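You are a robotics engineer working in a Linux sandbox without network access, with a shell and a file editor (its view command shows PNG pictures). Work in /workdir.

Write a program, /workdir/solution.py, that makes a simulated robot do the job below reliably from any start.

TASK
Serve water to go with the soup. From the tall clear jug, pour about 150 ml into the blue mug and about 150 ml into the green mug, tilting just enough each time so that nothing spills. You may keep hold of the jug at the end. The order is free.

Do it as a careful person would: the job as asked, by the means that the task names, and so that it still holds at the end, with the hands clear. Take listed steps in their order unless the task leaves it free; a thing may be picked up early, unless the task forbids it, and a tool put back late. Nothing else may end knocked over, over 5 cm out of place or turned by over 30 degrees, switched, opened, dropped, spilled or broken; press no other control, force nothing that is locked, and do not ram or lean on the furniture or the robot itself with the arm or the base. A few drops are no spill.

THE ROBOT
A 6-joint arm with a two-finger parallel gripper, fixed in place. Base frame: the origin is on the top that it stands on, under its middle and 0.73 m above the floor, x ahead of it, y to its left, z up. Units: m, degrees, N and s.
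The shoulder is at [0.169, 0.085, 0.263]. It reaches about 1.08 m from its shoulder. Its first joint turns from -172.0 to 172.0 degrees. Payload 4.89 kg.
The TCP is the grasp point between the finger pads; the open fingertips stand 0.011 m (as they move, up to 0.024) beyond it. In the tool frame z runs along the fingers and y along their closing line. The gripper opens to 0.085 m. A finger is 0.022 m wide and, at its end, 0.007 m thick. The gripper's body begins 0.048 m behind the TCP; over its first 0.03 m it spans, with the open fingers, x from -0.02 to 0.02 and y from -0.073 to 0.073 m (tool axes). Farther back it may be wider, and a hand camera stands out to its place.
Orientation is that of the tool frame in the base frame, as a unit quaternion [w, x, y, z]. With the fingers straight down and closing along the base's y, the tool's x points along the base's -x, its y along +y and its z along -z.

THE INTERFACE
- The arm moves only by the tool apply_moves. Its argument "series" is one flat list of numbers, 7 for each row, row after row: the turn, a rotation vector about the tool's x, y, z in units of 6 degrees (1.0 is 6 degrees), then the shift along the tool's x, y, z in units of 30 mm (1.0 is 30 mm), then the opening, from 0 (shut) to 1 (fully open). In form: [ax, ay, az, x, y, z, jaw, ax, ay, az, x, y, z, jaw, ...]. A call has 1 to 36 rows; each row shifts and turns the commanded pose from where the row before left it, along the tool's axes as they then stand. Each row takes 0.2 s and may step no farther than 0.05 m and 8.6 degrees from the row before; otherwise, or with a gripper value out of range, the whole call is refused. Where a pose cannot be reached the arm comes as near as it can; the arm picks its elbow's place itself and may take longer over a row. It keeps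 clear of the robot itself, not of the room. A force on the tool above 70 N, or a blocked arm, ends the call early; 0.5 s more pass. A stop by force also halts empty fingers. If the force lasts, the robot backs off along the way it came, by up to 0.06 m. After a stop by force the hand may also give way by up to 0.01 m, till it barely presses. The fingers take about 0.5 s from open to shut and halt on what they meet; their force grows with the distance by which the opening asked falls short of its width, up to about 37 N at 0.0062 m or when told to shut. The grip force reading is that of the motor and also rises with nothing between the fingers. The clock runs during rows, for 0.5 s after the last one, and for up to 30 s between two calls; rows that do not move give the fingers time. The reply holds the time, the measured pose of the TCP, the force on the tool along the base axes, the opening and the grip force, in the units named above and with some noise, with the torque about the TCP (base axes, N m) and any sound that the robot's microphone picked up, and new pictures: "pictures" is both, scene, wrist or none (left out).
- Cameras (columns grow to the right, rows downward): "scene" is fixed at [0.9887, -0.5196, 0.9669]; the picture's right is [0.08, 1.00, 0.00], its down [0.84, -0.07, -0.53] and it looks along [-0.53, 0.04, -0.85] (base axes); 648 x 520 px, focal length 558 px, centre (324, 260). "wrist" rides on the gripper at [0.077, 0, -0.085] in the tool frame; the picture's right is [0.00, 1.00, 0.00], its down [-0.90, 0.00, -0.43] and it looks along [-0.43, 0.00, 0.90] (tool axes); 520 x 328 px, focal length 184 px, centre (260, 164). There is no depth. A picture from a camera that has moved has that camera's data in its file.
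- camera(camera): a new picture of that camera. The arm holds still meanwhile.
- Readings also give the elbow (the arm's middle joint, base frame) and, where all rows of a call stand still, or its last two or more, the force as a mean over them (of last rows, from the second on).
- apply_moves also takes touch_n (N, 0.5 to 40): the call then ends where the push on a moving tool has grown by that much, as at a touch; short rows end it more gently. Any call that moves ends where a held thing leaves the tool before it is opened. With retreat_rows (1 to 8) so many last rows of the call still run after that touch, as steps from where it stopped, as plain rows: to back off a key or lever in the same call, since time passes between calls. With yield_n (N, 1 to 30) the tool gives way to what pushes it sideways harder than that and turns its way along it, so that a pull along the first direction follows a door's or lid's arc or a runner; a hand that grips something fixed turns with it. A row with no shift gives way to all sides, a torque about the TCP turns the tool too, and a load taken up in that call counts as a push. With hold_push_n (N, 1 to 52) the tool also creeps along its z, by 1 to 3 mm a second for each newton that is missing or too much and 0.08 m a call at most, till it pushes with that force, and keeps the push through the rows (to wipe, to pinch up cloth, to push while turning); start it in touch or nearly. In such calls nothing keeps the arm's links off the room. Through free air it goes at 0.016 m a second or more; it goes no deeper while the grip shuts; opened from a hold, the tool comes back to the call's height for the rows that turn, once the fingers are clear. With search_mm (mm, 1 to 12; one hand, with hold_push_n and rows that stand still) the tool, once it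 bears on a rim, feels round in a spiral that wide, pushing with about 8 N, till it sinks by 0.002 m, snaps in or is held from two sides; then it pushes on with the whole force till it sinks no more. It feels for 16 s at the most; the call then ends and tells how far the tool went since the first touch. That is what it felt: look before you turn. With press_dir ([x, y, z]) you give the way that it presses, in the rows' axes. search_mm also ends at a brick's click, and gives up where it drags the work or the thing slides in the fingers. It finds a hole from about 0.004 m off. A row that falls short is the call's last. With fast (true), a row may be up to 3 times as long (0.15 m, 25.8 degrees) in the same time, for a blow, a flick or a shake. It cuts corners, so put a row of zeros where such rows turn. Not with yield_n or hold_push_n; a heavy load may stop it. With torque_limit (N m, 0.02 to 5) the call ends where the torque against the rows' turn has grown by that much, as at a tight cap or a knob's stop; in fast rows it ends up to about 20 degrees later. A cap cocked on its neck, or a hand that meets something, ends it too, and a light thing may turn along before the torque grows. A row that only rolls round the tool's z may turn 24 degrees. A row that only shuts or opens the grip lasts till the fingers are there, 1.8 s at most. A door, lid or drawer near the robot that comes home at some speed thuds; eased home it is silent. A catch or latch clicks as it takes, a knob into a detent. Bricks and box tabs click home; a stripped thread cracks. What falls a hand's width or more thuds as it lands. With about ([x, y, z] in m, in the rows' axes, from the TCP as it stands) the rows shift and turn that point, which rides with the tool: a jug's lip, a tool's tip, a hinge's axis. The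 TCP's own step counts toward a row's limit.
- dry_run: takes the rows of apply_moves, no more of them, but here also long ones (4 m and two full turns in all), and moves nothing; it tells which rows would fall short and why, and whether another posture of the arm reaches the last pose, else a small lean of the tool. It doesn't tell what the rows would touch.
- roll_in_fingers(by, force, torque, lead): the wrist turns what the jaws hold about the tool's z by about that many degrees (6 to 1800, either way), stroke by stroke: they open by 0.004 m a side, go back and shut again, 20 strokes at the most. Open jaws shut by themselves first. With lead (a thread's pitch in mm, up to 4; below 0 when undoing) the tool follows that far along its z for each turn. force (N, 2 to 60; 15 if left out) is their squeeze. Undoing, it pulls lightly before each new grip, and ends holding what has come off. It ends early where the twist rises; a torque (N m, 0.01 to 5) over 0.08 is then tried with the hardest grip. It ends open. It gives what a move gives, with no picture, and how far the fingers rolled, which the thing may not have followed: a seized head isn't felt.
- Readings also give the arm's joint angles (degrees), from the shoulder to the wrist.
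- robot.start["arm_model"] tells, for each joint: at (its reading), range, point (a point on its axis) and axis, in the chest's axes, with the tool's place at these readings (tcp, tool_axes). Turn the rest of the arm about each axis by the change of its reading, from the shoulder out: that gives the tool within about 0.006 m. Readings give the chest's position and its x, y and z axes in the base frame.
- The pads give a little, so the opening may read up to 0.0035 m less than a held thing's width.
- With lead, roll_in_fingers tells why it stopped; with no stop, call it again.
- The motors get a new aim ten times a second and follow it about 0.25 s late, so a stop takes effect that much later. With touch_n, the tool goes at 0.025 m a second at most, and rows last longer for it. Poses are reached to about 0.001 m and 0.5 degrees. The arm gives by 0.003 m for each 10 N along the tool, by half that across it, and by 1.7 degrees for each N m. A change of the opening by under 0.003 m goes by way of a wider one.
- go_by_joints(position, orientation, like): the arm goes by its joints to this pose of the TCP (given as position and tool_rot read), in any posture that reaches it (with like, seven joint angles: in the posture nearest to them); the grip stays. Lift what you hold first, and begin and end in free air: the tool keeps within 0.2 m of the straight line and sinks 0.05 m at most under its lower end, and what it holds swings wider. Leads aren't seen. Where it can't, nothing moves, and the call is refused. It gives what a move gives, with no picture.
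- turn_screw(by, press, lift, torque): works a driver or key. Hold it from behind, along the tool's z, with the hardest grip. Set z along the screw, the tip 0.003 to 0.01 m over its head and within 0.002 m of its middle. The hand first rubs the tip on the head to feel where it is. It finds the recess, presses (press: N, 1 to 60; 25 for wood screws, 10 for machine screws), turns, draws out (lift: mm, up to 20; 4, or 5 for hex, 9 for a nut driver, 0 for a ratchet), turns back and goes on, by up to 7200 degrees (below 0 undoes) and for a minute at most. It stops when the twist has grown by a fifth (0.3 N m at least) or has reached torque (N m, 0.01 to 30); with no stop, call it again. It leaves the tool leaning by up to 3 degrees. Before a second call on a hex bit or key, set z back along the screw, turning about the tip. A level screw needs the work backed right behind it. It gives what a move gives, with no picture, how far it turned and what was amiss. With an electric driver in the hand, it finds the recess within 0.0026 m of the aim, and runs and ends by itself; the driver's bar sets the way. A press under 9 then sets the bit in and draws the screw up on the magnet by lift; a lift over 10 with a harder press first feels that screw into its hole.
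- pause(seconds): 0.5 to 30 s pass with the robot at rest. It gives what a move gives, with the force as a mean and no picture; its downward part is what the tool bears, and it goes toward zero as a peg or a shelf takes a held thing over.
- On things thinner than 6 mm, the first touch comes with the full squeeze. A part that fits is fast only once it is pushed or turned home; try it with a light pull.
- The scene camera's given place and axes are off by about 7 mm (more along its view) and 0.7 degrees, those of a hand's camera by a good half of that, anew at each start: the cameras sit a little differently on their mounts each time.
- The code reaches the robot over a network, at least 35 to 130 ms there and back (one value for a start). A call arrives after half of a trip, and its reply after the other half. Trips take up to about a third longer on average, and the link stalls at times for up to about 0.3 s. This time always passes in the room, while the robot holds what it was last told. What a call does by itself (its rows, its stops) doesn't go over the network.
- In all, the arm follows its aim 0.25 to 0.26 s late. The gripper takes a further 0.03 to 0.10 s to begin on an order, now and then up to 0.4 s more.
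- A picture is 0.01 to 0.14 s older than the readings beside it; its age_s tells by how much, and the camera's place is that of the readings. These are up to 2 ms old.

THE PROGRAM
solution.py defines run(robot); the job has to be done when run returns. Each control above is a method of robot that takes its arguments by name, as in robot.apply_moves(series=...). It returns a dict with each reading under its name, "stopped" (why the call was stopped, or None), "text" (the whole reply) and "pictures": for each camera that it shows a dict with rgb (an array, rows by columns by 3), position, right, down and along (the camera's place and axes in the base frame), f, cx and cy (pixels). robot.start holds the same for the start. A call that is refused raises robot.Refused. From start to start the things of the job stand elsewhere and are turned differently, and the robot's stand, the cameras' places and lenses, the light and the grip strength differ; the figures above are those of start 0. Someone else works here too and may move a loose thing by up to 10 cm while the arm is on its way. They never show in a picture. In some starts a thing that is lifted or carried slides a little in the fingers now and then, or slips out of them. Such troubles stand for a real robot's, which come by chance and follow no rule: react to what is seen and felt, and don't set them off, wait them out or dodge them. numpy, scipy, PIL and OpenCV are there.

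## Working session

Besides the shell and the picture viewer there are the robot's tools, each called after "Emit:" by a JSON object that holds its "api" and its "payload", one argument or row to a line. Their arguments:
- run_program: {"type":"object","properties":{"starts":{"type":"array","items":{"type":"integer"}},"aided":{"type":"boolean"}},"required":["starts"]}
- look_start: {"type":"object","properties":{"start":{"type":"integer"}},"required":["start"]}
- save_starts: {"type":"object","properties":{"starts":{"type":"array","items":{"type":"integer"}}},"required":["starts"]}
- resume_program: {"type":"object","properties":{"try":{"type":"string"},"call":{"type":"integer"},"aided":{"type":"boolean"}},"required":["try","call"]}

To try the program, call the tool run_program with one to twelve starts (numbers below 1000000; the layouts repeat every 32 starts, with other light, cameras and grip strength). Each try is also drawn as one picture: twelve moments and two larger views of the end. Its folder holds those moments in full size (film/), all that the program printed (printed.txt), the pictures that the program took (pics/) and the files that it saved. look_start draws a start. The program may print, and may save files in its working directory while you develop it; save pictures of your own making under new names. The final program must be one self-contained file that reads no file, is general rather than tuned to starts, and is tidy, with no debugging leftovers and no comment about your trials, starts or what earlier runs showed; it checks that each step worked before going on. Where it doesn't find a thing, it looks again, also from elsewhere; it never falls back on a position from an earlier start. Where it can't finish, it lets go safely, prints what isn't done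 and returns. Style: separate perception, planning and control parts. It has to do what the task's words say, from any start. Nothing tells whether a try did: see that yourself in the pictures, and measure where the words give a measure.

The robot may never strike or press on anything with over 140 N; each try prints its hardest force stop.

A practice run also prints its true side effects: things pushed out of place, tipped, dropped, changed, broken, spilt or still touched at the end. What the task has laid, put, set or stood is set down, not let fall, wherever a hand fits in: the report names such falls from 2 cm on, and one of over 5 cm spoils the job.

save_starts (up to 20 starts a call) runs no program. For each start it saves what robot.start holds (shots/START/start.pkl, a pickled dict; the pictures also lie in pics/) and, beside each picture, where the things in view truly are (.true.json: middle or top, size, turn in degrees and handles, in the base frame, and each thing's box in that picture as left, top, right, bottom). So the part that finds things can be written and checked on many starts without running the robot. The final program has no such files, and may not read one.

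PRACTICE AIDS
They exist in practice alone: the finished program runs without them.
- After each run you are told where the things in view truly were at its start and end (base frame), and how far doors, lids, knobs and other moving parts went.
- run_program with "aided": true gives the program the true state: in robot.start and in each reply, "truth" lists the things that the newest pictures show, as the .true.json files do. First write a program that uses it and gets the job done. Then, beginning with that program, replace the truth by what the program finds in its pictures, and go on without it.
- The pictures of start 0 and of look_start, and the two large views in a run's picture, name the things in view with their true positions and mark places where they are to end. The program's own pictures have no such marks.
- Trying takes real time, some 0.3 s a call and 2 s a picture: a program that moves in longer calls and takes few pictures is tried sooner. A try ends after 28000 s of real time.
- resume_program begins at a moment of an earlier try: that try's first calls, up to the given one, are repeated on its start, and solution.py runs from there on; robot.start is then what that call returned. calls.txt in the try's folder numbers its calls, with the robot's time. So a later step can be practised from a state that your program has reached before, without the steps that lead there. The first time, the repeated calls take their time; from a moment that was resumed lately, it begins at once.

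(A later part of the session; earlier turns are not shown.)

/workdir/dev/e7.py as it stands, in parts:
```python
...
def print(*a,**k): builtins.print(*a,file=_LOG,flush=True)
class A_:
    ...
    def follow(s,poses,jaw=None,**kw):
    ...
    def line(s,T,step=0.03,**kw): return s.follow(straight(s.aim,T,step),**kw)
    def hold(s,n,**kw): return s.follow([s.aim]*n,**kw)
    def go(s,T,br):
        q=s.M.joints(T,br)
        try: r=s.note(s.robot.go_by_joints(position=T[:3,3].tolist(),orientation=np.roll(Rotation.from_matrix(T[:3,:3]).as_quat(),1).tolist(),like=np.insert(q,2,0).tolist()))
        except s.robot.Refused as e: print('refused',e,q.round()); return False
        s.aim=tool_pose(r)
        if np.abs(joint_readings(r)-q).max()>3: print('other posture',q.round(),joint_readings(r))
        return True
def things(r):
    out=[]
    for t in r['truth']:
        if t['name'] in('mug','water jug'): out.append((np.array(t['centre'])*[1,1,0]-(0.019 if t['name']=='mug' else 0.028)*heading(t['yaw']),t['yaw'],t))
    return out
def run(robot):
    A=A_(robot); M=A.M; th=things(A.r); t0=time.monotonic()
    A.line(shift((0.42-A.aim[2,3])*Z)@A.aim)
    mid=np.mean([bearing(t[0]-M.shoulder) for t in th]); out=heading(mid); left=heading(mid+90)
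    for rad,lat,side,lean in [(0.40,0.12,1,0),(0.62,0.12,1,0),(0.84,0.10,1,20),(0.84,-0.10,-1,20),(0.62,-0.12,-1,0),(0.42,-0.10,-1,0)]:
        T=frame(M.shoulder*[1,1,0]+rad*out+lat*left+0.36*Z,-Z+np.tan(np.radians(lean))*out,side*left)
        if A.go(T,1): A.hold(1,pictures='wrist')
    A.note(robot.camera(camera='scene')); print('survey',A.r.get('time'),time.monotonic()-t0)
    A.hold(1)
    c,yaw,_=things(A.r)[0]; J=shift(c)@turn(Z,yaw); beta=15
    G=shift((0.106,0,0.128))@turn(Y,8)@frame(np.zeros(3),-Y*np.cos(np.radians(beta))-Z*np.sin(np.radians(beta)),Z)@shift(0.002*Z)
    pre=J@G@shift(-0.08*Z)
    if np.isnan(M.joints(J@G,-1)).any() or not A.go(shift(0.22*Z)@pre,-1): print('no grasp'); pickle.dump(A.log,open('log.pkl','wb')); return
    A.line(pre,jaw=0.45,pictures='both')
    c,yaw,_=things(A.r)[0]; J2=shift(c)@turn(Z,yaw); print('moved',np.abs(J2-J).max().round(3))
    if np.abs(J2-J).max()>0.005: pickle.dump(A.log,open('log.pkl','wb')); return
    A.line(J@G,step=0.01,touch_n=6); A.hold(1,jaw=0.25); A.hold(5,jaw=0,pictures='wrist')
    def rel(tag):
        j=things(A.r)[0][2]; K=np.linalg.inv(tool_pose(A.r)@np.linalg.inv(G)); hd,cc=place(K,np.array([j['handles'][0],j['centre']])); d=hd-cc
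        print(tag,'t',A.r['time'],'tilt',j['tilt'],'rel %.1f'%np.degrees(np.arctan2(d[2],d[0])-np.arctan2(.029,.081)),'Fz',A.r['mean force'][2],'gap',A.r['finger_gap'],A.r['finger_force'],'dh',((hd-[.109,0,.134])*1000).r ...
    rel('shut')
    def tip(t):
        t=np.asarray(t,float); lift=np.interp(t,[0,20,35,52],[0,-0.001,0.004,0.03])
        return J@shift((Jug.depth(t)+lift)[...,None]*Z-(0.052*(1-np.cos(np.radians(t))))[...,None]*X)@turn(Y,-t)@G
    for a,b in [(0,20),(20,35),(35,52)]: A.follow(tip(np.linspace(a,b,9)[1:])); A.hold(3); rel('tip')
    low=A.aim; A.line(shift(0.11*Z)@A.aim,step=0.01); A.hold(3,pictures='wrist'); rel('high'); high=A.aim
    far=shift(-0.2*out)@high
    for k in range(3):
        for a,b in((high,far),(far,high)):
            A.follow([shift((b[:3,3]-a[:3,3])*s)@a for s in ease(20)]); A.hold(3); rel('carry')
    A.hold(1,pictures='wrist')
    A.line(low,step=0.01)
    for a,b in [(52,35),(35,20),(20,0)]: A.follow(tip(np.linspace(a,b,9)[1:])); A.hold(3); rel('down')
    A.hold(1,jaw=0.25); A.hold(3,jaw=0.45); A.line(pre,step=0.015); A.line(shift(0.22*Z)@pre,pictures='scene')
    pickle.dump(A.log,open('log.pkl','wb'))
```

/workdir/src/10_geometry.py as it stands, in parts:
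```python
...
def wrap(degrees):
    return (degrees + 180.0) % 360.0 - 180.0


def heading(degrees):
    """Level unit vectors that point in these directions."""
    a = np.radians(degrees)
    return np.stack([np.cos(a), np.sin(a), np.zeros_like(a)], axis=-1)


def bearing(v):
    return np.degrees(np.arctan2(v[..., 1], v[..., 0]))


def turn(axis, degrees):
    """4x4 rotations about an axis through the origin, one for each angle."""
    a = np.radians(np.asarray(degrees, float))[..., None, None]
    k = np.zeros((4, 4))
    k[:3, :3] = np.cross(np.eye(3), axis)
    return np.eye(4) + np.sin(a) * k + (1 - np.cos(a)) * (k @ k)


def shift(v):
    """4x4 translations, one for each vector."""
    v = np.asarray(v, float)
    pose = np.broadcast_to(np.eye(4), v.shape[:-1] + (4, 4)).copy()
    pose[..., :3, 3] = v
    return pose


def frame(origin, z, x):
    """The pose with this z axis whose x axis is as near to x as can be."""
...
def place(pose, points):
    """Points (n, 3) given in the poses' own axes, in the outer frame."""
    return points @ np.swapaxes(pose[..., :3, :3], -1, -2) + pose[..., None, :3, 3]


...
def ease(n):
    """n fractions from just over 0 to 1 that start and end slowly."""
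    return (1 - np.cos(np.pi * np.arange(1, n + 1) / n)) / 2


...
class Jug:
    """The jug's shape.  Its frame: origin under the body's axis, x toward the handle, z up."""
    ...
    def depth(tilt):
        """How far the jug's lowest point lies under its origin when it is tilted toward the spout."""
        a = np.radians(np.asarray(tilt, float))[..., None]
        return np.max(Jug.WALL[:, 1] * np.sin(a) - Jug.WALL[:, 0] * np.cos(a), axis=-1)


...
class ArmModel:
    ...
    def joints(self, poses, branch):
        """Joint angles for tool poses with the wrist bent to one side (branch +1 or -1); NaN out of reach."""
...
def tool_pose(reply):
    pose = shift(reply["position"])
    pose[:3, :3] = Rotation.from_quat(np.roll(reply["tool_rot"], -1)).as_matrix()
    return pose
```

View /workdir/v/a.jpg

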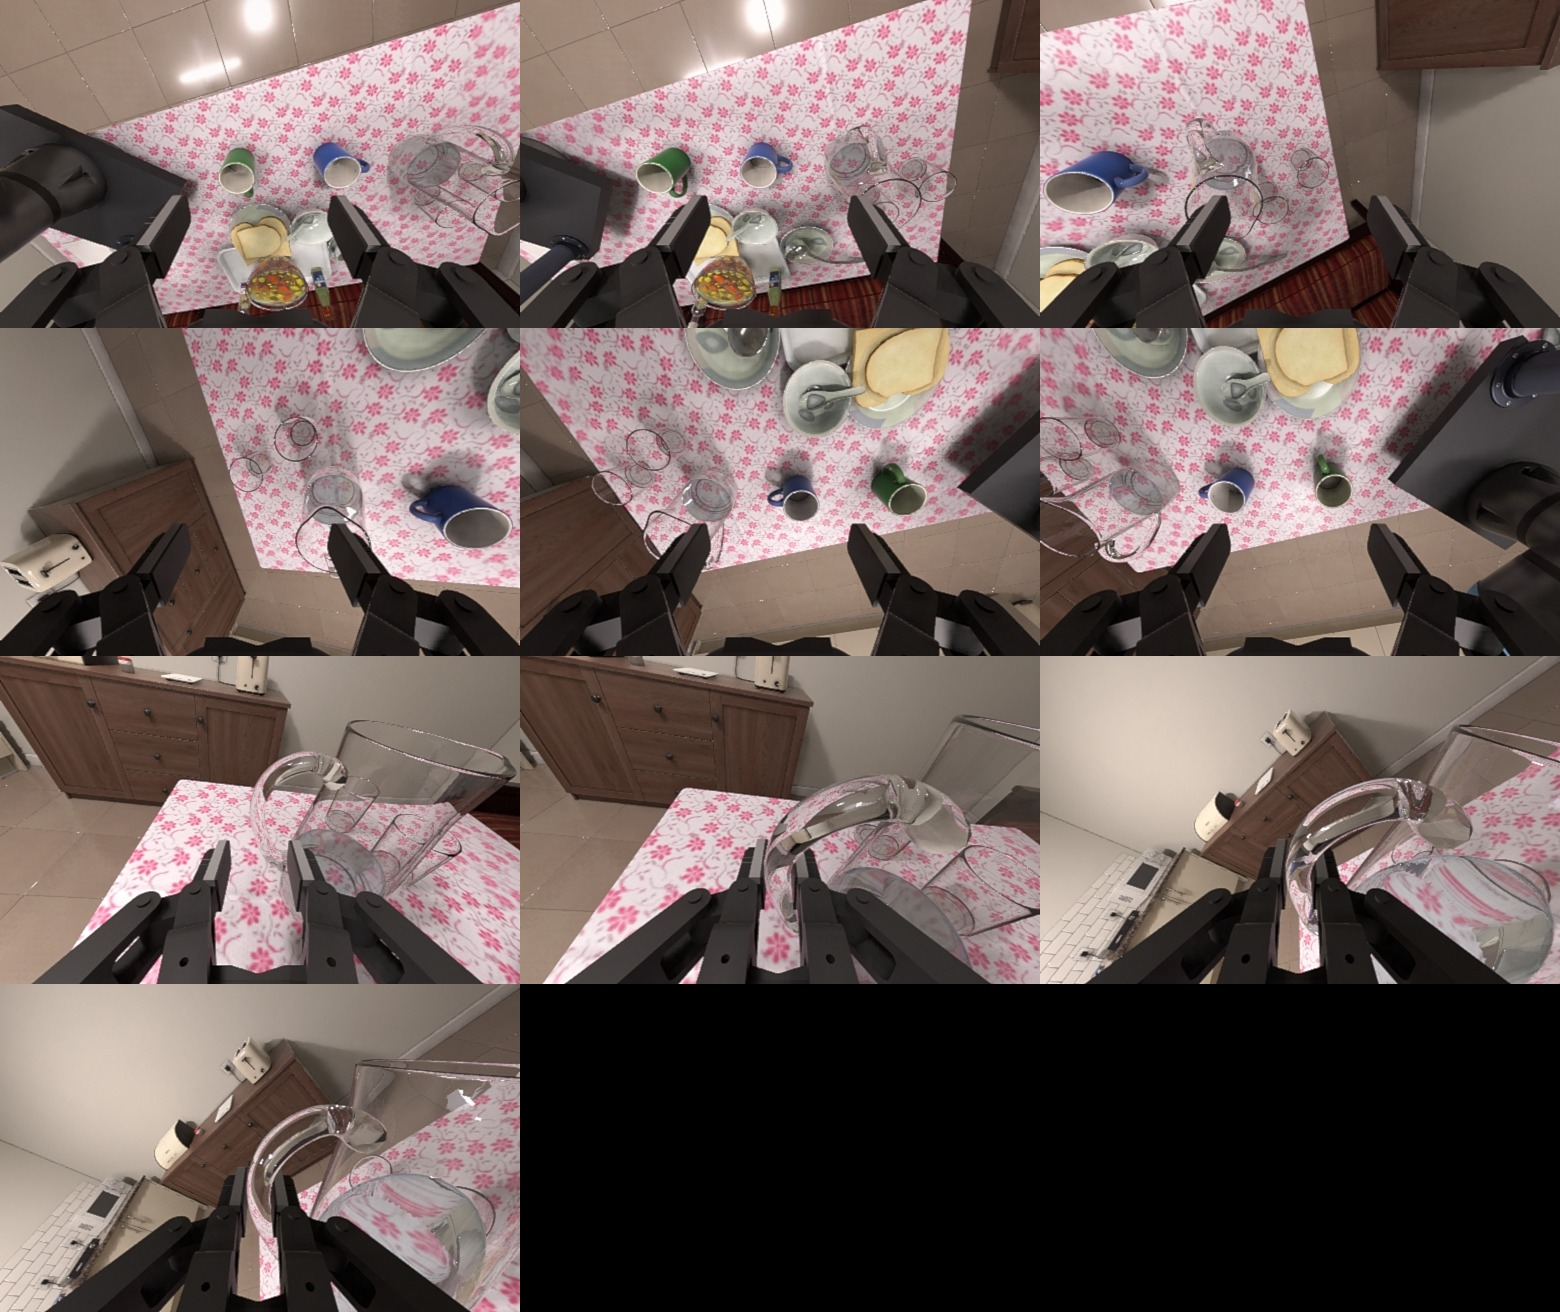

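```bash
cd /workdir && python3 - <<'EOF'
src=open('dev/e7.py').read()
head=src[:src.index('def run(robot):')]
open('dev/head.py','w').write(head)
open('dev/e8.py','w').write('''
def run(robot):
    A=A_(robot)
    try: job(robot,A)
    finally: pickle.dump(A.log,open('log.pkl','wb'))
def job(robot,A):
    M=A.M; th=things(A.r); t0=time.monotonic(); O=M.shoulder*[1,1,0]
    A.line(shift((0.42-A.aim[2,3])*Z)@A.aim)
    mid=np.mean([bearing(t[0]-O) for t in th]); out=heading(mid); left=heading(mid+90)
    for rad,lat,side,lean in [(0.42,0.10,1,0),(0.62,0.10,1,0),(0.82,0.08,1,15),(0.82,-0.08,-1,15),(0.62,-0.10,-1,0),(0.42,-0.10,-1,0)]:
        T=frame(O+rad*out+lat*left+0.38*Z,-Z+np.tan(np.radians(lean))*out,side*left)
        if A.go(T,1): A.hold(1,pictures='wrist')
    A.hold(1,pictures='scene')
    c,yaw,_=things(A.r)[0]; b=bearing(c-O); out=heading(b); left=heading(b+90)
    for side in(-1,1):
        for lean in range(0,50,5):
            T=frame(c+0.21*Z,-Z+np.tan(np.radians(lean))*out,side*left)@shift((-0.045,0,-0.13))
            q=M.joints(T,1)
            if not np.isnan(q).any() and q[2]>25: break
        if A.go(T,1): A.hold(1,pictures='wrist')
    A.line(shift(0.08*Z-0.1*out)@A.aim)
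    J=shift(c)@turn(Z,yaw); relyaw=wrap(yaw-b)
    def rel(tag):
        j=things(A.r)[0][2]; K=np.linalg.inv(tool_pose(A.r)@np.linalg.inv(G)); hd,cc=place(K,np.array([j['handles'][0],j['centre']])); d=hd-cc
        print(tag,'t',A.r['time'],'tilt',j['tilt'],'yaw',j['yaw'],'foot',j['foot_top_z'][0],'rel %.1f'%np.degrees(np.arctan2(d[2],d[0])-np.arctan2(.029,.081)),'F',A.r['mean force'],'T',A.r['wrist_torque'],'gap',A.r['finger_gap'],A.r['finger_force'],'dh',((hd-[.109,0,.134])*1000).round(),'dc',((cc-[.028,0,.105])*1000).round(),'real %d'%(time.monotonic()-t0))
    def tip(J,t,lift):
        t=np.asarray(t,float)
        return J@shift((Jug.depth(t)+lift)[...,None]*Z-(0.052*(1-np.cos(np.radians(t))))[...,None]*X)@turn(Y,-t)@G
    if abs(relyaw)<50:
        best=None
        for lean in (0,5,10,15,20,25):
          for cam in(-1,1):
            G=shift((0.078,0,0.182))@turn(Y,-lean)@frame(np.zeros(3),-Z,cam*X)@shift(0.003*Z)
            turns=[tip(shift(c)@turn(Z,yaw+(90-relyaw)*s),26,0.008) for s in np.linspace(0,1,10)]
            q=M.joints(np.array([J@G,shift(0.06*Z)@J@G@shift(-0.05*Z)]+turns+[shift(c)@turn(Z,b+90)@G]),1)
            if best is None and not np.isnan(q[:2]).any() and q[:2,2].min()>15 and np.abs(np.diff(q[:-1,5])).max()<60 and np.abs(q[:-1,5]).max()<170: best=G,lean,cam
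        if best is None: print('no pinch'); return
        G=best[0]; print('lean,cam',best[1:])
        pre=J@G@shift(-0.05*Z)
        if not A.go(shift(0.06*Z)@pre,1): return
        A.line(pre,jaw=0.6,pictures='wrist'); A.line(J@G,step=0.01,touch_n=6); A.hold(1,jaw=0.35); A.hold(5,jaw=0,pictures='wrist'); rel('shut')
        for a,e in [(0,13),(13,26)]: A.follow(tip(J,np.linspace(a,e,9)[1:],0)); A.hold(3); rel('tip')
        A.line(tip(J,26,0.012),step=0.004); A.hold(3,pictures='wrist'); rel('lift')
        c2=c+min(0,0.80-np.linalg.norm(c-O))*out+0.03*left
        Js=[shift(c+(c2-c)*s)@turn(Z,yaw+(90-relyaw)*s) for s in ease(30)]
        for part in(Js[:15],Js[15:]): A.follow([tip(K,26,0.012) for K in part]); A.hold(3); rel('turn')
        J=Js[-1]; A.line(tip(J,26,0),step=0.004); A.hold(3); rel('touch')
        for a,e in [(26,13),(13,0)]: A.follow(tip(J,np.linspace(a,e,9)[1:],0)); A.hold(3); rel('down')
        A.hold(1,jaw=0.35); A.hold(3,jaw=0.6); rel('open'); A.line(A.aim@shift(-0.06*Z),step=0.015); A.line(shift(0.06*Z)@A.aim,pictures='both')
        print('aimed',c2.round(3),wrap(b+90),'is',things(A.r)[0][:2])
        return
    G=shift((0.106,0,0.128))@turn(Y,8)@frame(np.zeros(3),-Y,Z)@shift(0.006*Z)
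    pre=J@G@shift(-0.08*Z)
    if np.isnan(M.joints(J@G,-1)).any() or not A.go(shift(0.22*Z)@pre,-1): print('no grasp'); return
    A.line(shift(0.1*Z)@pre,jaw=0.45,pictures='wrist'); A.line(pre,pictures='both')
    A.line(J@G,step=0.01,touch_n=6); A.hold(1,jaw=0.25); A.hold(5,jaw=0,pictures='wrist'); rel('shut')
    for a,e in [(0,18),(18,36)]: A.follow(tip(J,np.linspace(a,e,9)[1:],0.002)); A.hold(3); rel('tip')
    A.follow([tip(J,36+9*s,0.002+0.13*s) for s in ease(18)]); A.hold(3,pictures='wrist'); rel('high')
    def pose(back,t,up):
        K=shift(-back*out)@tip(J,t,0.132); n=K[:3,3]
        return shift(n)@turn(heading(yaw),-up)@shift(-n)@K
    cur=np.array([0,45,0.])
    for up in(0,8):
        for k in range(3):
            for goal in ([0.25,45,up],[0.25,62,up],[0.05,45,up]):
                goal=np.array(goal,float); A.follow([pose(*(cur+(goal-cur)*s)) for s in ease(25)]); cur=goal; A.hold(12,pictures='wrist'); rel('up%d tz %.2f'%(up,A.aim[2,2]))
    goal=np.array([0,45,0.]); A.follow([pose(*(cur+(goal-cur)*s)) for s in ease(15)]); A.hold(1,pictures='both')
''')
EOF
cat src/10_geometry.py dev/head.py dev/e8.py > solution.py; python3 -c "
import pickle,numpy as np
for s in range(0,40,4):
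    st=pickle.load(open(f'shots/{s}/start.pkl','rb')); w=st['pictures']['wrist']; sc=st['pictures']['scene']
    exec(open('src/10_geometry.py').read()); T=tool_pose(st)
    print(s,(T[:3,:3].T@(w['position']-T[:3,3])).round(4),(T[:3,:3].T@w['along']).round(3),w['f'],w['cx'],w['cy'],w['rgb'].shape,sc['f'],sc['rgb'].shape)
print(st.keys(),w.keys())
"
```

```text
0 [ 0.0761 -0.0006 -0.0849] [-0.431  0.     0.902] 183.9 260.0 164.0 (328, 520, 3) 557.6 (520, 648, 3)
4 [ 0.0765 -0.0011 -0.0849] [-0.429 -0.     0.903] 183.9 260.0 164.0 (328, 520, 3) 597.8 (520, 648, 3)
8 [ 0.0779  0.0007 -0.0848] [-0.43  -0.     0.903] 183.9 260.0 164.0 (328, 520, 3) 700.2 (520, 648, 3)
12 [ 0.076   0.0006 -0.085 ] [-0.431  0.     0.903] 183.9 260.0 164.0 (328, 520, 3) 453.4 (520, 648, 3)
16 [ 0.076   0.0003 -0.0847] [-0.431 -0.001  0.902] 183.9 260.0 164.0 (328, 520, 3) 617.4 (520, 648, 3)
20 [ 0.0755  0.0001 -0.0848] [-0.43  -0.001  0.903] 183.9 260.0 164.0 (328, 520, 3) 484.6 (520, 648, 3)
24 [ 0.0762  0.0012 -0.0847] [-0.43   0.001  0.903] 183.9 260.0 164.0 (328, 520, 3) 514.9 (520, 648, 3)
28 [ 0.0766  0.0011 -0.0851] [-0.43  -0.001  0.903] 183.9 260.0 164.0 (328, 520, 3) 531.2 (520, 648, 3)
32 [ 0.0776 -0.0011 -0.0854] [-0.43  -0.001  0.903] 183.9 260.0 164.0 (328, 520, 3) 579.2 (520, 648, 3)
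36 [ 0.0783  0.     -0.0851] [-0.431  0.     0.903] 183.9 260.0 164.0 (328, 520, 3) 714.3 (520, 648, 3)
dict_keys(['stopped', 'text', 'time', 'position', 'tool_rot', 'contact_force', 'wrist_torque', 'finger_gap', 'finger_force', 'joint angles', 'elbow', 'chest position', 'chest axes', 'pictures', 'arm_model']) dict_keys(['position', 'right', 'down', 'along', 'f', 'cx', 'cy', 'age_s', 'rgb'])
```

Emit:
{"api": "run_program", "payload": {
  "starts": [8,61,35,4,13,45,0,9,12,14,18,21],
  "aided": true
}}

```text
start 8: the program crashed; ended at 42 s after 26 calls; force stops 0; side effects: mug is still touched; picture: runs/010_start8/film.png
truly, at the start (base frame, m): water jug middle [0.472, -0.666, 0.105], turned 44.0 degrees; mug middle [0.357, -0.513, 0.048], turned -60.0 degrees; mug middle [0.214, -0.323, 0.048], turned -127.0 degrees
truly, at the end (base frame, m): water jug middle [0.472, -0.666, 0.105], turned 44.0 degrees; mug middle [0.357, -0.512, 0.048], turned -60.0 degrees; mug middle [0.214, -0.323, 0.048], turned -127.0 degrees; tumbler middle [0.389, -0.813, 0.046], turned 135.0 degrees; tumbler middle [0.509, -0.863, 0.046], turned 135.0 degrees; soup bowl middle [0.159, -0.575, 0.028], turned 135.0 degrees; soup spoon middle [0.14, -0.557, 0.038], turned 132.0 degrees; side plate middle [0.142, -0.764, 0.011], turned 135.0 degrees; steel ladle middle [0.144, -0.844, 0.012], turned -81.0 degrees; bread slice middle [0.056, -0.505, 0.03]
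Traceback (most recent call last):
  File "solution.py", line 259, in run
    try: job(robot,A)
         ~~~^^^^^^^^^
  File "solution.py", line 312, in job
    for a,e in [(0,18),(18,36)]: A.follow(tip(J,np.linspace(a,e,9)[1:],0.002)); A.hold(3); rel('tip')
                                 ~~~~~~~~^^^^^^^^^^^^^^^^^^^^^^^^^^^^^^^^^^^^^
  File "solution.py", line 239, in follow
    r=s.note(s.robot.apply_moves(series=[float(x) for x in ser],**kw))
             ~~~~~~~~~~~~~~~~~~~^^^^^^^^^^^^^^^^^^^^^^^^^^^^^^^^^^^^^
Refused: row 1 steps farther than a row can; nothing moved

start 61: the program crashed; ended at 41 s after 26 calls; force stops 0; side effects: mug is still touched; picture: runs/010_start61/film.png
truly, at the start (base frame, m): water jug middle [0.58, -0.634, 0.105], turned 27.0 degrees; mug middle [0.568, -0.409, 0.048], turned 40.0 degrees; mug middle [0.396, -0.477, 0.048], turned 86.0 degrees; marrow piece middle [0.069, -0.541, 0.094], turned 135.0 degrees; marrow piece middle [0.014, -0.511, 0.094], turned 135.0 degrees; marrow piece middle [0.023, -0.529, 0.093], turned 135.0 degrees; tomato piece middle [0.041, -0.556, 0.091], turned 135.0 degrees; tomato piece middle [0.045, -0.587, 0.095], turned 135.0 degrees; marrow piece middle [-0.035, -0.519, 0.095], turned 135.0 degrees; tomato piece middle [-0.006, -0.558, 0.092], turned 135.0 degrees; pumpkin piece middle [-0.023, -0.535, 0.092], turned 135.0 degrees; marrow piece middle [0.09, -0.602, 0.093], turned 135.0 degrees; marrow piece middle [-0.003, -0.583, 0.095], turned 135.0 degrees; onion piece middle [-0.029, -0.567, 0.093], turned 135.0 degrees; cabbage piece middle [-0.023, -0.589, 0.095], turned 135.0 degrees; onion piece middle [-0.052, -0.554, 0.093], turned 135.0 degrees
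truly, at the end (base frame, m): water jug middle [0.58, -0.634, 0.105], turned 27.0 degrees; mug middle [0.568, -0.408, 0.048], turned 40.0 degrees; tumbler middle [0.46, -0.813, 0.046], turned 135.0 degrees; tumbler middle [0.58, -0.863, 0.046], turned 135.0 degrees; soup bowl middle [0.23, -0.575, 0.028], turned 135.0 degrees; soup spoon middle [0.21, -0.557, 0.038], turned 132.0 degrees
Traceback (most recent call last):
  File "solution.py", line 259, in run
    try: job(robot,A)
         ~~~^^^^^^^^^
  File "solution.py", line 312, in job
    for a,e in [(0,18),(18,36)]: A.follow(tip(J,np.linspace(a,e,9)[1:],0.002)); A.hold(3); rel('tip')
                                 ~~~~~~~~^^^^^^^^^^^^^^^^^^^^^^^^^^^^^^^^^^^^^
  File "solution.py", line 239, in follow
    r=s.note(s.robot.apply_moves(series=[float(x) for x in ser],**kw))
             ~~~~~~~~~~~~~~~~~~~^^^^^^^^^^^^^^^^^^^^^^^^^^^^^^^^^^^^^
Refused: row 1 steps farther than a row can; nothing moved

start 35: the program ran to its end; ended at 214 s after 69 calls; force stops 0; side effects: water jug tipped; water jug is still touched; picture: runs/010_start35/film.png
truly, at the start (base frame, m): water jug middle [0.663, -0.657, 0.105], turned 27.0 degrees; mug middle [0.421, -0.558, 0.048], turned -135.0 degrees; mug middle [0.21, -0.256, 0.048], turned 102.0 degrees; marrow piece middle [0.069, -0.541, 0.094], turned 135.0 degrees; green pepper piece middle [0.069, -0.586, 0.094], turned 135.0 degrees; marrow piece middle [0.09, -0.602, 0.093], turned 135.0 degrees; tomato piece middle [0.045, -0.587, 0.095], turned 135.0 degrees; tomato piece middle [0.041, -0.556, 0.091], turned 135.0 degrees; marrow piece middle [0.023, -0.529, 0.093], turned 135.0 degrees; marrow piece middle [0.068, -0.633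, 0.092], turned 135.0 degrees; marrow piece middle [0.014, -0.511, 0.094], turned 135.0 degrees; onion piece middle [0.038, -0.638, 0.093], turned 135.0 degrees; marrow piece middle [-0.003, -0.583, 0.095], turned 135.0 degrees; tomato piece middle [-0.006, -0.558, 0.092], turned 135.0 degrees; bottle cap middle [0.041, -0.745, 0.137], turned 132.0 degrees; tomato piece middle [0.014, -0.612, 0.09], turned 135.0 degrees
truly, at the end (base frame, m): water jug middle [0.564, -0.685, 0.257], turned 28.0 degrees; mug middle [0.421, -0.558, 0.048], turned -135.0 degrees; mug middle [0.21, -0.256, 0.048], turned 102.0 degrees; tumbler middle [0.58, -0.863, 0.046], turned 135.0 degrees; tumbler middle [0.46, -0.813, 0.046], turned 135.0 degrees

start 4: the program ran to its end; ended at 212 s after 69 calls; force stops 0; side effects: water jug tipped; mug was pushed out of place; water jug is still touched; picture: runs/010_start4/film.png
truly, at the start (base frame, m): water jug middle [0.504, -0.706, 0.105], turned 46.0 degrees; mug middle [0.583, -0.502, 0.048], turned -40.0 degrees; mug middle [0.362, -0.411, 0.048], turned 137.0 degrees; bottle cap middle [-0.146, -0.627, 0.143], turned 131.0 degrees; marrow piece middle [0.014, -0.582, 0.094], turned 135.0 degrees; marrow piece middle [-0.035, -0.589, 0.095], turned 135.0 degrees; marrow piece middle [0.023, -0.599, 0.093], turned 135.0 degrees; marrow piece middle [0.052, -0.594, 0.094], turned 135.0 degrees; pumpkin piece middle [-0.023, -0.606, 0.092], turned 135.0 degrees; tomato piece middle [-0.006, -0.629, 0.092], turned 135.0 degrees; marrow piece middle [0.069, -0.612, 0.094], turned 135.0 degrees; onion piece middle [-0.052, -0.625, 0.093], turned 135.0 degrees; onion piece middle [-0.029, -0.638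, 0.093], turned 135.0 degrees; tomato piece middle [0.041, -0.627, 0.091], turned 135.0 degrees; marrow piece middle [-0.003, -0.654, 0.095], turned 135.0 degrees; cabbage piece middle [-0.05, -0.65, 0.096], turned 135.0 degrees
truly, at the end (base frame, m): water jug middle [0.419, -0.766, 0.255], turned 47.0 degrees; mug middle [0.583, -0.502, 0.048], turned -40.0 degrees; mug middle [0.423, -0.462, 0.048], turned 139.0 degrees; tumbler middle [0.58, -0.933, 0.046], turned 135.0 degrees; soup bowl middle [0.23, -0.646, 0.028], turned 135.0 degrees; soup spoon middle [0.21, -0.627, 0.038], turned 132.0 degrees

start 13: the program ran to its end; ended at 215 s after 69 calls; force stops 0; side effects: water jug tipped; water jug is still touched; picture: runs/010_start13/film.png
truly, at the start (base frame, m): water jug middle [0.582, -0.671, 0.105], turned 40.0 degrees; mug middle [0.448, -0.514, 0.048], turned 27.0 degrees; mug middle [0.551, -0.411, 0.048], turned -121.0 degrees; marrow piece middle [0.069, -0.541, 0.094], turned 135.0 degrees; marrow piece middle [0.085, -0.579, 0.094], turned 135.0 degrees; green pepper piece middle [0.069, -0.586, 0.094], turned 135.0 degrees; marrow piece middle [0.023, -0.529, 0.093], turned 135.0 degrees; tomato piece middle [0.045, -0.587, 0.095], turned 135.0 degrees; tomato piece middle [0.041, -0.556, 0.091], turned 135.0 degrees; marrow piece middle [0.014, -0.511, 0.094], turned 135.0 degrees; marrow piece middle [0.09, -0.602, 0.093], turned 135.0 degrees; marrow piece middle [-0.003, -0.583, 0.095], turned 135.0 degrees; tomato piece middle [-0.006, -0.558, 0.092], turned 135.0 degrees; marrow piece middle [0.068, -0.633, 0.092], turned 135.0 degrees; pumpkin piece middle [-0.023, -0.535, 0.092], turned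 135.0 degrees; marrow piece middle [-0.035, -0.519, 0.095], turned 135.0 degrees
truly, at the end (base frame, m): water jug middle [0.488, -0.721, 0.255], turned 36.0 degrees; mug middle [0.448, -0.514, 0.048], turned 27.0 degrees; mug middle [0.551, -0.411, 0.048], turned -121.0 degrees; tumbler middle [0.46, -0.813, 0.046], turned 135.0 degrees; tumbler middle [0.58, -0.863, 0.046], turned 135.0 degrees

start 45: the program ran to its end; ended at 214 s after 69 calls; force stops 0; side effects: water jug tipped; water jug is still touched; picture: runs/010_start45/film.png
truly, at the start (base frame, m): water jug middle [0.582, -0.671, 0.105], turned 40.0 degrees; mug middle [0.448, -0.514, 0.048], turned 27.0 degrees; mug middle [0.551, -0.411, 0.048], turned -121.0 degrees; marrow piece middle [0.069, -0.541, 0.094], turned 135.0 degrees; marrow piece middle [0.052, -0.524, 0.094], turned 135.0 degrees; marrow piece middle [0.082, -0.558, 0.094], turned 135.0 degrees; marrow piece middle [0.085, -0.579, 0.094], turned 135.0 degrees; marrow piece middle [0.014, -0.511, 0.094], turned 135.0 degrees; marrow piece middle [0.023, -0.529, 0.093], turned 135.0 degrees; green pepper piece middle [0.069, -0.586, 0.094], turned 135.0 degrees; tomato piece middle [0.041, -0.556, 0.091], turned 135.0 degrees; bread slice middle [0.103, -0.473, 0.039]; marrow piece middle [0.09, -0.602, 0.093], turned 135.0 degrees; tomato piece middle [0.045, -0.587, 0.095], turned 135.0 degrees; bread slice middle [0.126, -0.505, 0.03]; cabbage piece middle [0.059, -0.618, 0.096], turned 135.0 degrees
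truly, at the end (base frame, m): water jug middle [0.5, -0.73, 0.253], turned 35.0 degrees; mug middle [0.448, -0.514, 0.048], turned 27.0 degrees; mug middle [0.551, -0.411, 0.048], turned -121.0 degrees

start 0: the program ran to its end; ended at 72 s after 44 calls; force stops 0; side effects: none; picture: runs/010_start0/film.png
truly, at the start (base frame, m): water jug middle [0.694, -0.651, 0.105], turned -30.0 degrees; mug middle [0.441, -0.458, 0.048], turned -83.0 degrees; mug middle [0.361, -0.252, 0.048], turned 61.0 degrees
truly, at the end (base frame, m): water jug middle [0.657, -0.539, 0.105], turned 44.0 degrees; mug middle [0.441, -0.458, 0.048], turned -83.0 degrees; mug middle [0.361, -0.252, 0.048], turned 61.0 degrees; tumbler middle [0.58, -0.863, 0.046], turned 135.0 degrees

start 9: the program ran to its end; ended at 73 s after 44 calls; force stops 0; side effects: none; picture: runs/010_start9/film.png
truly, at the start (base frame, m): water jug middle [0.69, -0.636, 0.105], turned -15.0 degrees; mug middle [0.411, -0.47, 0.048], turned -29.0 degrees; mug middle [0.31, -0.298, 0.048], turned -157.0 degrees
truly, at the end (base frame, m): water jug middle [0.658, -0.555, 0.105], turned 52.0 degrees; mug middle [0.411, -0.47, 0.048], turned -29.0 degrees; mug middle [0.31, -0.298, 0.048], turned -157.0 degrees

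start 12: the program ran to its end; ended at 72 s after 44 calls; force stops 0; side effects: none; picture: runs/010_start12/film.png
truly, at the start (base frame, m): water jug middle [0.66, -0.612, 0.105], turned -81.0 degrees; mug middle [0.364, -0.688, 0.048], turned -32.0 degrees; mug middle [0.313, -0.249, 0.048], turned -122.0 degrees; soup spoon middle [0.175, -0.592, 0.038], turned 132.0 degrees; soup bowl middle [0.195, -0.61, 0.028], turned 135.0 degrees; bread slice middle [0.091, -0.541, 0.03]; bread slice middle [0.067, -0.508, 0.039]; bread plate middle [0.085, -0.503, 0.019], turned 135.0 degrees; tomato piece middle [0.006, -0.592, 0.091], turned 135.0 degrees
truly, at the end (base frame, m): water jug middle [0.672, -0.517, 0.105], turned 46.0 degrees; mug middle [0.364, -0.688, 0.048], turned -32.0 degrees; mug middle [0.313, -0.249, 0.048], turned -122.0 degrees

start 14: the program ran to its end; ended at 71 s after 44 calls; force stops 0; side effects: none; picture: runs/010_start14/film.png
truly, at the start (base frame, m): water jug middle [0.615, -0.704, 0.105], turned -43.0 degrees; mug middle [0.532, -0.449, 0.048], turned -150.0 degrees; mug middle [0.344, -0.454, 0.048], turned -164.0 degrees; soup spoon middle [0.21, -0.627, 0.038], turned 132.0 degrees; soup bowl middle [0.23, -0.646, 0.028], turned 135.0 degrees; bread slice middle [0.103, -0.543, 0.039]; bread plate middle [0.12, -0.538, 0.019], turned 135.0 degrees; bread slice middle [0.126, -0.576, 0.03]; marrow piece middle [0.069, -0.612, 0.094], turned 135.0 degrees; marrow piece middle [0.082, -0.629, 0.094], turned 135.0 degrees; bread slice middle [0.071, -0.528, 0.029]; marrow piece middle [0.085, -0.65, 0.094], turned 135.0 degrees
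truly, at the end (base frame, m): water jug middle [0.601, -0.593, 0.105], turned 39.0 degrees; mug middle [0.532, -0.449, 0.048], turned -150.0 degrees; mug middle [0.344, -0.454, 0.048], turned -164.0 degrees

start 18: the program ran to its end; ended at 75 s after 44 calls; force stops 0; side effects: none; picture: runs/010_start18/film.png
truly, at the start (base frame, m): water jug middle [0.641, -0.594, 0.105], turned -31.0 degrees; mug middle [0.423, -0.428, 0.048], turned 107.0 degrees; mug middle [0.17, -0.287, 0.048], turned -148.0 degrees
truly, at the end (base frame, m): water jug middle [0.657, -0.535, 0.105], turned 44.0 degrees; mug middle [0.423, -0.428, 0.048], turned 107.0 degrees; mug middle [0.17, -0.287, 0.048], turned -148.0 degrees

start 21: the program ran to its end; ended at 73 s after 44 calls; force stops 0; side effects: none; picture: runs/010_start21/film.png
truly, at the start (base frame, m): water jug middle [0.645, -0.569, 0.105], turned -28.0 degrees; mug middle [0.448, -0.483, 0.048], turned -60.0 degrees; mug middle [0.352, -0.281, 0.048], turned 17.0 degrees; marrow piece middle [0.054, -0.567, 0.093], turned 135.0 degrees; marrow piece middle [0.05, -0.544, 0.094], turned 135.0 degrees; bottle cap middle [0.006, -0.709, 0.137], turned 132.0 degrees; marrow piece middle [0.032, -0.598, 0.092], turned 135.0 degrees; marrow piece middle [0.047, -0.523, 0.094], turned 135.0 degrees; green pepper piece middle [0.034, -0.551, 0.094], turned 135.0 degrees; marrow piece middle [0.012, -0.626, 0.095], turned 135.0 degrees; tomato piece middle [0.01, -0.552, 0.095], turned 135.0 degrees; marrow piece middle [0.034, -0.506, 0.094], turned 135.0 degrees; onion piece middle [0.003, -0.602, 0.093], turned 135.0 degrees; tomato piece middle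 [0.006, -0.521, 0.091], turned 135.0 degrees; marrow piece middle [0.017, -0.488, 0.094], turned 135.0 degrees; marrow piece middle [-0.015, -0.624, 0.094], turned 135.0 degrees
truly, at the end (base frame, m): water jug middle [0.647, -0.526, 0.105], turned 44.0 degrees; mug middle [0.448, -0.483, 0.048], turned -60.0 degrees; mug middle [0.352, -0.281, 0.048], turned 17.0 degrees
```

```bash
cd /workdir && for s in 0 9 18; do echo == $s; sed 's/ real.*//' runs/010_start$s/out.txt; done; for s in 12 14 21; do echo == $s; head -1 runs/010_start$s/out.txt; grep -E "lift|open|aimed" runs/010_start$s/out.txt| sed 's/ real.*//'; done
```

```text
== 0
lean,cam (20, -1)
shut t 38.5 tilt 0 yaw -29.0 foot 0.0 rel 0.0 F [1.08, -1.63, 0.41] T [-0.07, 0.0, -0.06] gap 0.0231 36.1 dh [ 0.  1. -1.] dc [ 1. -0. -1.]
tip t 41.9 tilt 13 yaw -29.0 foot -0.003 rel -1.2 F [2.82, -1.2, 0.03] T [0.07, -0.03, -0.02] gap 0.0231 36.2 dh [-1.  1. -2.] dc [-1. -1. -0.]
tip t 45.2 tilt 25 yaw -29.0 foot -0.005 rel -0.9 F [0.85, -1.55, 0.14] T [-0.15, 0.11, -0.01] gap 0.0231 36.0 dh [-1.  0. -2.] dc [-1.  0. -1.]
lift t 47.7 tilt 26 yaw -29.0 foot 0.006 rel -0.8 F [-0.04, 0.05, -14.27] T [-0.12, -0.17, -0.02] gap 0.0231 35.8 dh [-1.  1. -2.] dc [-1. -0. -1.]
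turn t 52.6 tilt 26 yaw 8.0 foot 0.007 rel -1.2 F [0.01, 0.14, -14.13] T [0.02, -0.19, 0.0] gap 0.0227 36.1 dh [-0.  0. -2.] dc [-0. -0. -1.]
turn t 57.3 tilt 26 yaw 45.0 foot 0.006 rel -0.2 F [0.07, 0.07, -14.14] T [0.12, -0.15, 0.01] gap 0.0227 36.4 dh [-0.  0. -2.] dc [ 0. -0. -1.]
touch t 59.9 tilt 26 yaw 45.0 foot -0.006 rel -1.1 F [0.38, 0.0, -10.61] T [0.1, -0.18, -0.01] gap 0.0227 36.6 dh [-0.  1. -3.] dc [-0. -0. -1.]
down t 63.2 tilt 13 yaw 45.0 foot -0.003 rel 0.1 F [-0.05, 0.81, -6.47] T [0.19, 0.04, -0.01] gap 0.0221 36.1 dh [ 0.  1. -2.] dc [ 1. -1. -2.]
down t 66.5 tilt 0 yaw 44.0 foot 0.0 rel 0.6 F [-0.24, -0.23, -3.22] T [0.06, 0.06, 0.06] gap 0.0221 36.5 dh [-1.  1. -2.] dc [ 1. -0. -2.]
open t 69.7 tilt 0 yaw 44.0 foot 0.0 rel 0.6 F [0.15, 0.05, 0.03] T [0.06, -0.01, 0.01] gap 0.0512 0.1 dh [-1.  1. -2.] dc [ 1. -0. -2.]
aimed [ 0.635 -0.557  0.   ] 43.75714272142844 is (array([ 0.63685849, -0.55845043,  0.        ]), 44.0)
== 9
lean,cam (15, -1)
shut t 38.8 tilt 0 yaw -14.0 foot 0.0 rel 0.0 F [0.12, -0.69, 0.27] T [-0.1, 0.02, 0.02] gap 0.0227 30.8 dh [-0.  1.  0.] dc [ 0. -0.  0.]
tip t 42.1 tilt 12 yaw -14.0 foot -0.003 rel -1.0 F [1.87, -0.47, -3.94] T [0.12, -0.13, -0.03] gap 0.0227 30.5 dh [-0.  1. -1.] dc [-1.  0.  1.]
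tip t 45.4 tilt 25 yaw -14.0 foot -0.005 rel -0.7 F [-0.23, -0.33, -12.33] T [-0.09, -0.11, -0.02] gap 0.0227 30.6 dh [-0.  1. -0.] dc [-1.  0.  1.]
lift t 47.9 tilt 25 yaw -14.0 foot 0.008 rel -0.3 F [-0.06, 0.24, -14.12] T [-0.06, -0.24, 0.01] gap 0.0227 30.2 dh [-1.  1. -0.] dc [-1.  0.  0.]
turn t 52.7 tilt 20 yaw 11.0 foot -0.007 rel -7.0 F [4.07, 1.31, 15.48] T [-0.01, -0.09, -0.01] gap 0.0 21.4 dh [  4.  -6. -43.] dc [  2.  -3. -33.]
turn t 57.4 tilt 19 yaw 42.0 foot -0.009 rel -8.3 F [3.19, 2.26, 15.77] T [-0.05, 0.01, -0.01] gap 0.0 21.3 dh [  3. -10. -43.] dc [ -0. -10. -31.]
touch t 59.7 tilt 19 yaw 42.0 foot -0.009 rel -8.5 F [5.71, 4.84, 39.09] T [0.0, 0.09, 0.05] gap 0.0 21.4 dh [  2.  -9. -43.] dc [ -1.  -9. -31.]
down t 63.1 tilt 8 yaw 42.0 foot -0.005 rel -8.6 F [13.43, 6.51, 39.08] T [-0.17, 0.24, 0.09] gap 0.0 20.6 dh [  2.  -7. -44.] dc [ -0.  -7. -31.]
down t 66.4 tilt 6 yaw 52.0 foot -0.007 rel -6.0 F [3.95, 4.56, 57.45] T [-0.12, 0.04, 0.0] gap 0.0 21.2 dh [  3.   7. -42.] dc [  2.  -3. -33.]
open t 69.8 tilt 0 yaw 52.0 foot 0.0 rel 0.3 F [0.08, 0.03, 0.01] T [-0.01, 0.02, 0.0] gap 0.0509 0.1 dh [-13.   6. -34.] dc [-12.  -4. -34.]
aimed [ 0.635 -0.557  0.   ] 43.8002689970798 is (array([ 0.64076148, -0.5770643 ,  0.        ]), 52.0)
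== 18
lean,cam (5, -1)
shut t 40.4 tilt 0 yaw -31.0 foot 0.0 rel 0.0 F [0.39, -0.93, 0.26] T [0.02, 0.0, -0.03] gap 0.0224 33.1 dh [-1.  0. -1.] dc [-0.  0. -0.]
tip t 43.9 tilt 12 yaw -31.0 foot -0.002 rel -1.1 F [0.86, -1.14, -5.18] T [-0.16, -0.03, 0.08] gap 0.0219 33.0 dh [-2.  0. -2.] dc [-2.  0.  0.]
tip t 47.4 tilt 25 yaw -31.0 foot -0.005 rel -1.3 F [0.27, -0.45, -8.1] T [-0.09, -0.06, 0.02] gap 0.0219 32.7 dh [-2.  0. -2.] dc [-2. -0.  0.]
lift t 49.8 tilt 27 yaw -31.0 foot 0.005 rel 1.2 F [0.11, 0.08, -14.07] T [-0.1, -0.16, 0.01] gap 0.0219 32.4 dh [ 0. -0. -0.] dc [ 1.  1. -2.]
turn t 54.7 tilt 28 yaw 6.0 foot 0.005 rel 1.4 F [-0.38, 0.31, -14.13] T [0.02, -0.13, 0.01] gap 0.0219 32.7 dh [ 0.  0. -0.] dc [ 1.  1. -2.]
turn t 59.6 tilt 28 yaw 44.0 foot 0.005 rel 1.0 F [0.17, 0.24, -14.24] T [0.1, -0.16, 0.01] gap 0.0218 32.2 dh [ 0. -0. -0.] dc [ 1.  1. -2.]
touch t 62.1 tilt 27 yaw 44.0 foot -0.006 rel 1.5 F [0.7, 0.15, -10.53] T [0.08, -0.21, -0.01] gap 0.0218 33.0 dh [-0. -0. -0.] dc [ 1. -0. -2.]
down t 65.6 tilt 14 yaw 44.0 foot -0.003 rel 1.1 F [0.86, 1.83, -1.81] T [0.03, 0.1, -0.03] gap 0.0218 32.6 dh [ 0. -1. -1.] dc [ 2. -0. -2.]
down t 69.0 tilt 1 yaw 44.0 foot 0.0 rel 1.2 F [2.12, 2.54, -1.17] T [-0.05, 0.0, -0.03] gap 0.0218 32.5 dh [-0.  0. -1.] dc [ 1. -0. -2.]
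open t 72.0 tilt 0 yaw 44.0 foot 0.0 rel 0.4 F [-0.04, -0.23, 0.06] T [-0.02, -0.02, 0.01] gap 0.0513 0.1 dh [ 2.  1. -3.] dc [ 3.  1. -3.]
aimed [ 0.636 -0.556  0.   ] 43.8415338620249 is (array([ 0.63685849, -0.55445043,  0.        ]), 44.0)
== 12
lean,cam (5, -1)
lift t 47.1 tilt 27 yaw -81.0 foot 0.006 rel 0.9 F [0.19, -0.03, -14.26] T [-0.19, -0.05, 0.02] gap 0.0222 29.7 dh [-0.  0. -0.] dc [ 1.  1. -1.]
open t 69.2 tilt 0 yaw 46.0 foot 0.0 rel 0.4 F [0.2, 0.17, 0.04] T [-0.02, 0.0, -0.03] gap 0.0512 0.0 dh [ 1.  1. -3.] dc [ 2.  1. -3.]
aimed [ 0.652 -0.539  0.   ] 45.54747107817602 is (array([ 0.65254957, -0.53714151,  0.        ]), 46.0)
== 14
lean,cam (15, -1)
lift t 47.0 tilt 26 yaw -42.0 foot 0.007 rel -0.3 F [0.07, 0.36, -14.37] T [-0.16, -0.14, 0.0] gap 0.0222 44.2 dh [-0.  2. -2.] dc [-0. -0. -1.]
open t 68.2 tilt 0 yaw 39.0 foot 0.0 rel 0.8 F [0.28, 0.0, 0.09] T [-0.02, 0.01, 0.0] gap 0.0509 0.1 dh [ 2.  1. -2.] dc [ 3.  0. -3.]
aimed [ 0.576 -0.612  0.   ] 37.97778828513512 is (array([ 0.57923991, -0.61062097,  0.        ]), 39.0)
== 21
lean,cam (0, -1)
lift t 48.8 tilt 28 yaw -28.0 foot -0.005 rel 1.9 F [0.15, -0.05, -14.35] T [-0.04, -0.11, -0.02] gap 0.0215 20.5 dh [-3. -0. -6.] dc [-1.  1. -9.]
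open t 70.7 tilt 0 yaw 44.0 foot 0.0 rel -0.0 F [0.0, 0.0, -0.04] T [0.03, -0.01, 0.02] gap 0.0512 0.1 dh [-15.   1.  -6.] dc [-14.   3.  -6.]
aimed [ 0.641 -0.535  0.   ] 45.22187996492457 is (array([ 0.62685849, -0.54545043,  0.        ]), 44.0)
```

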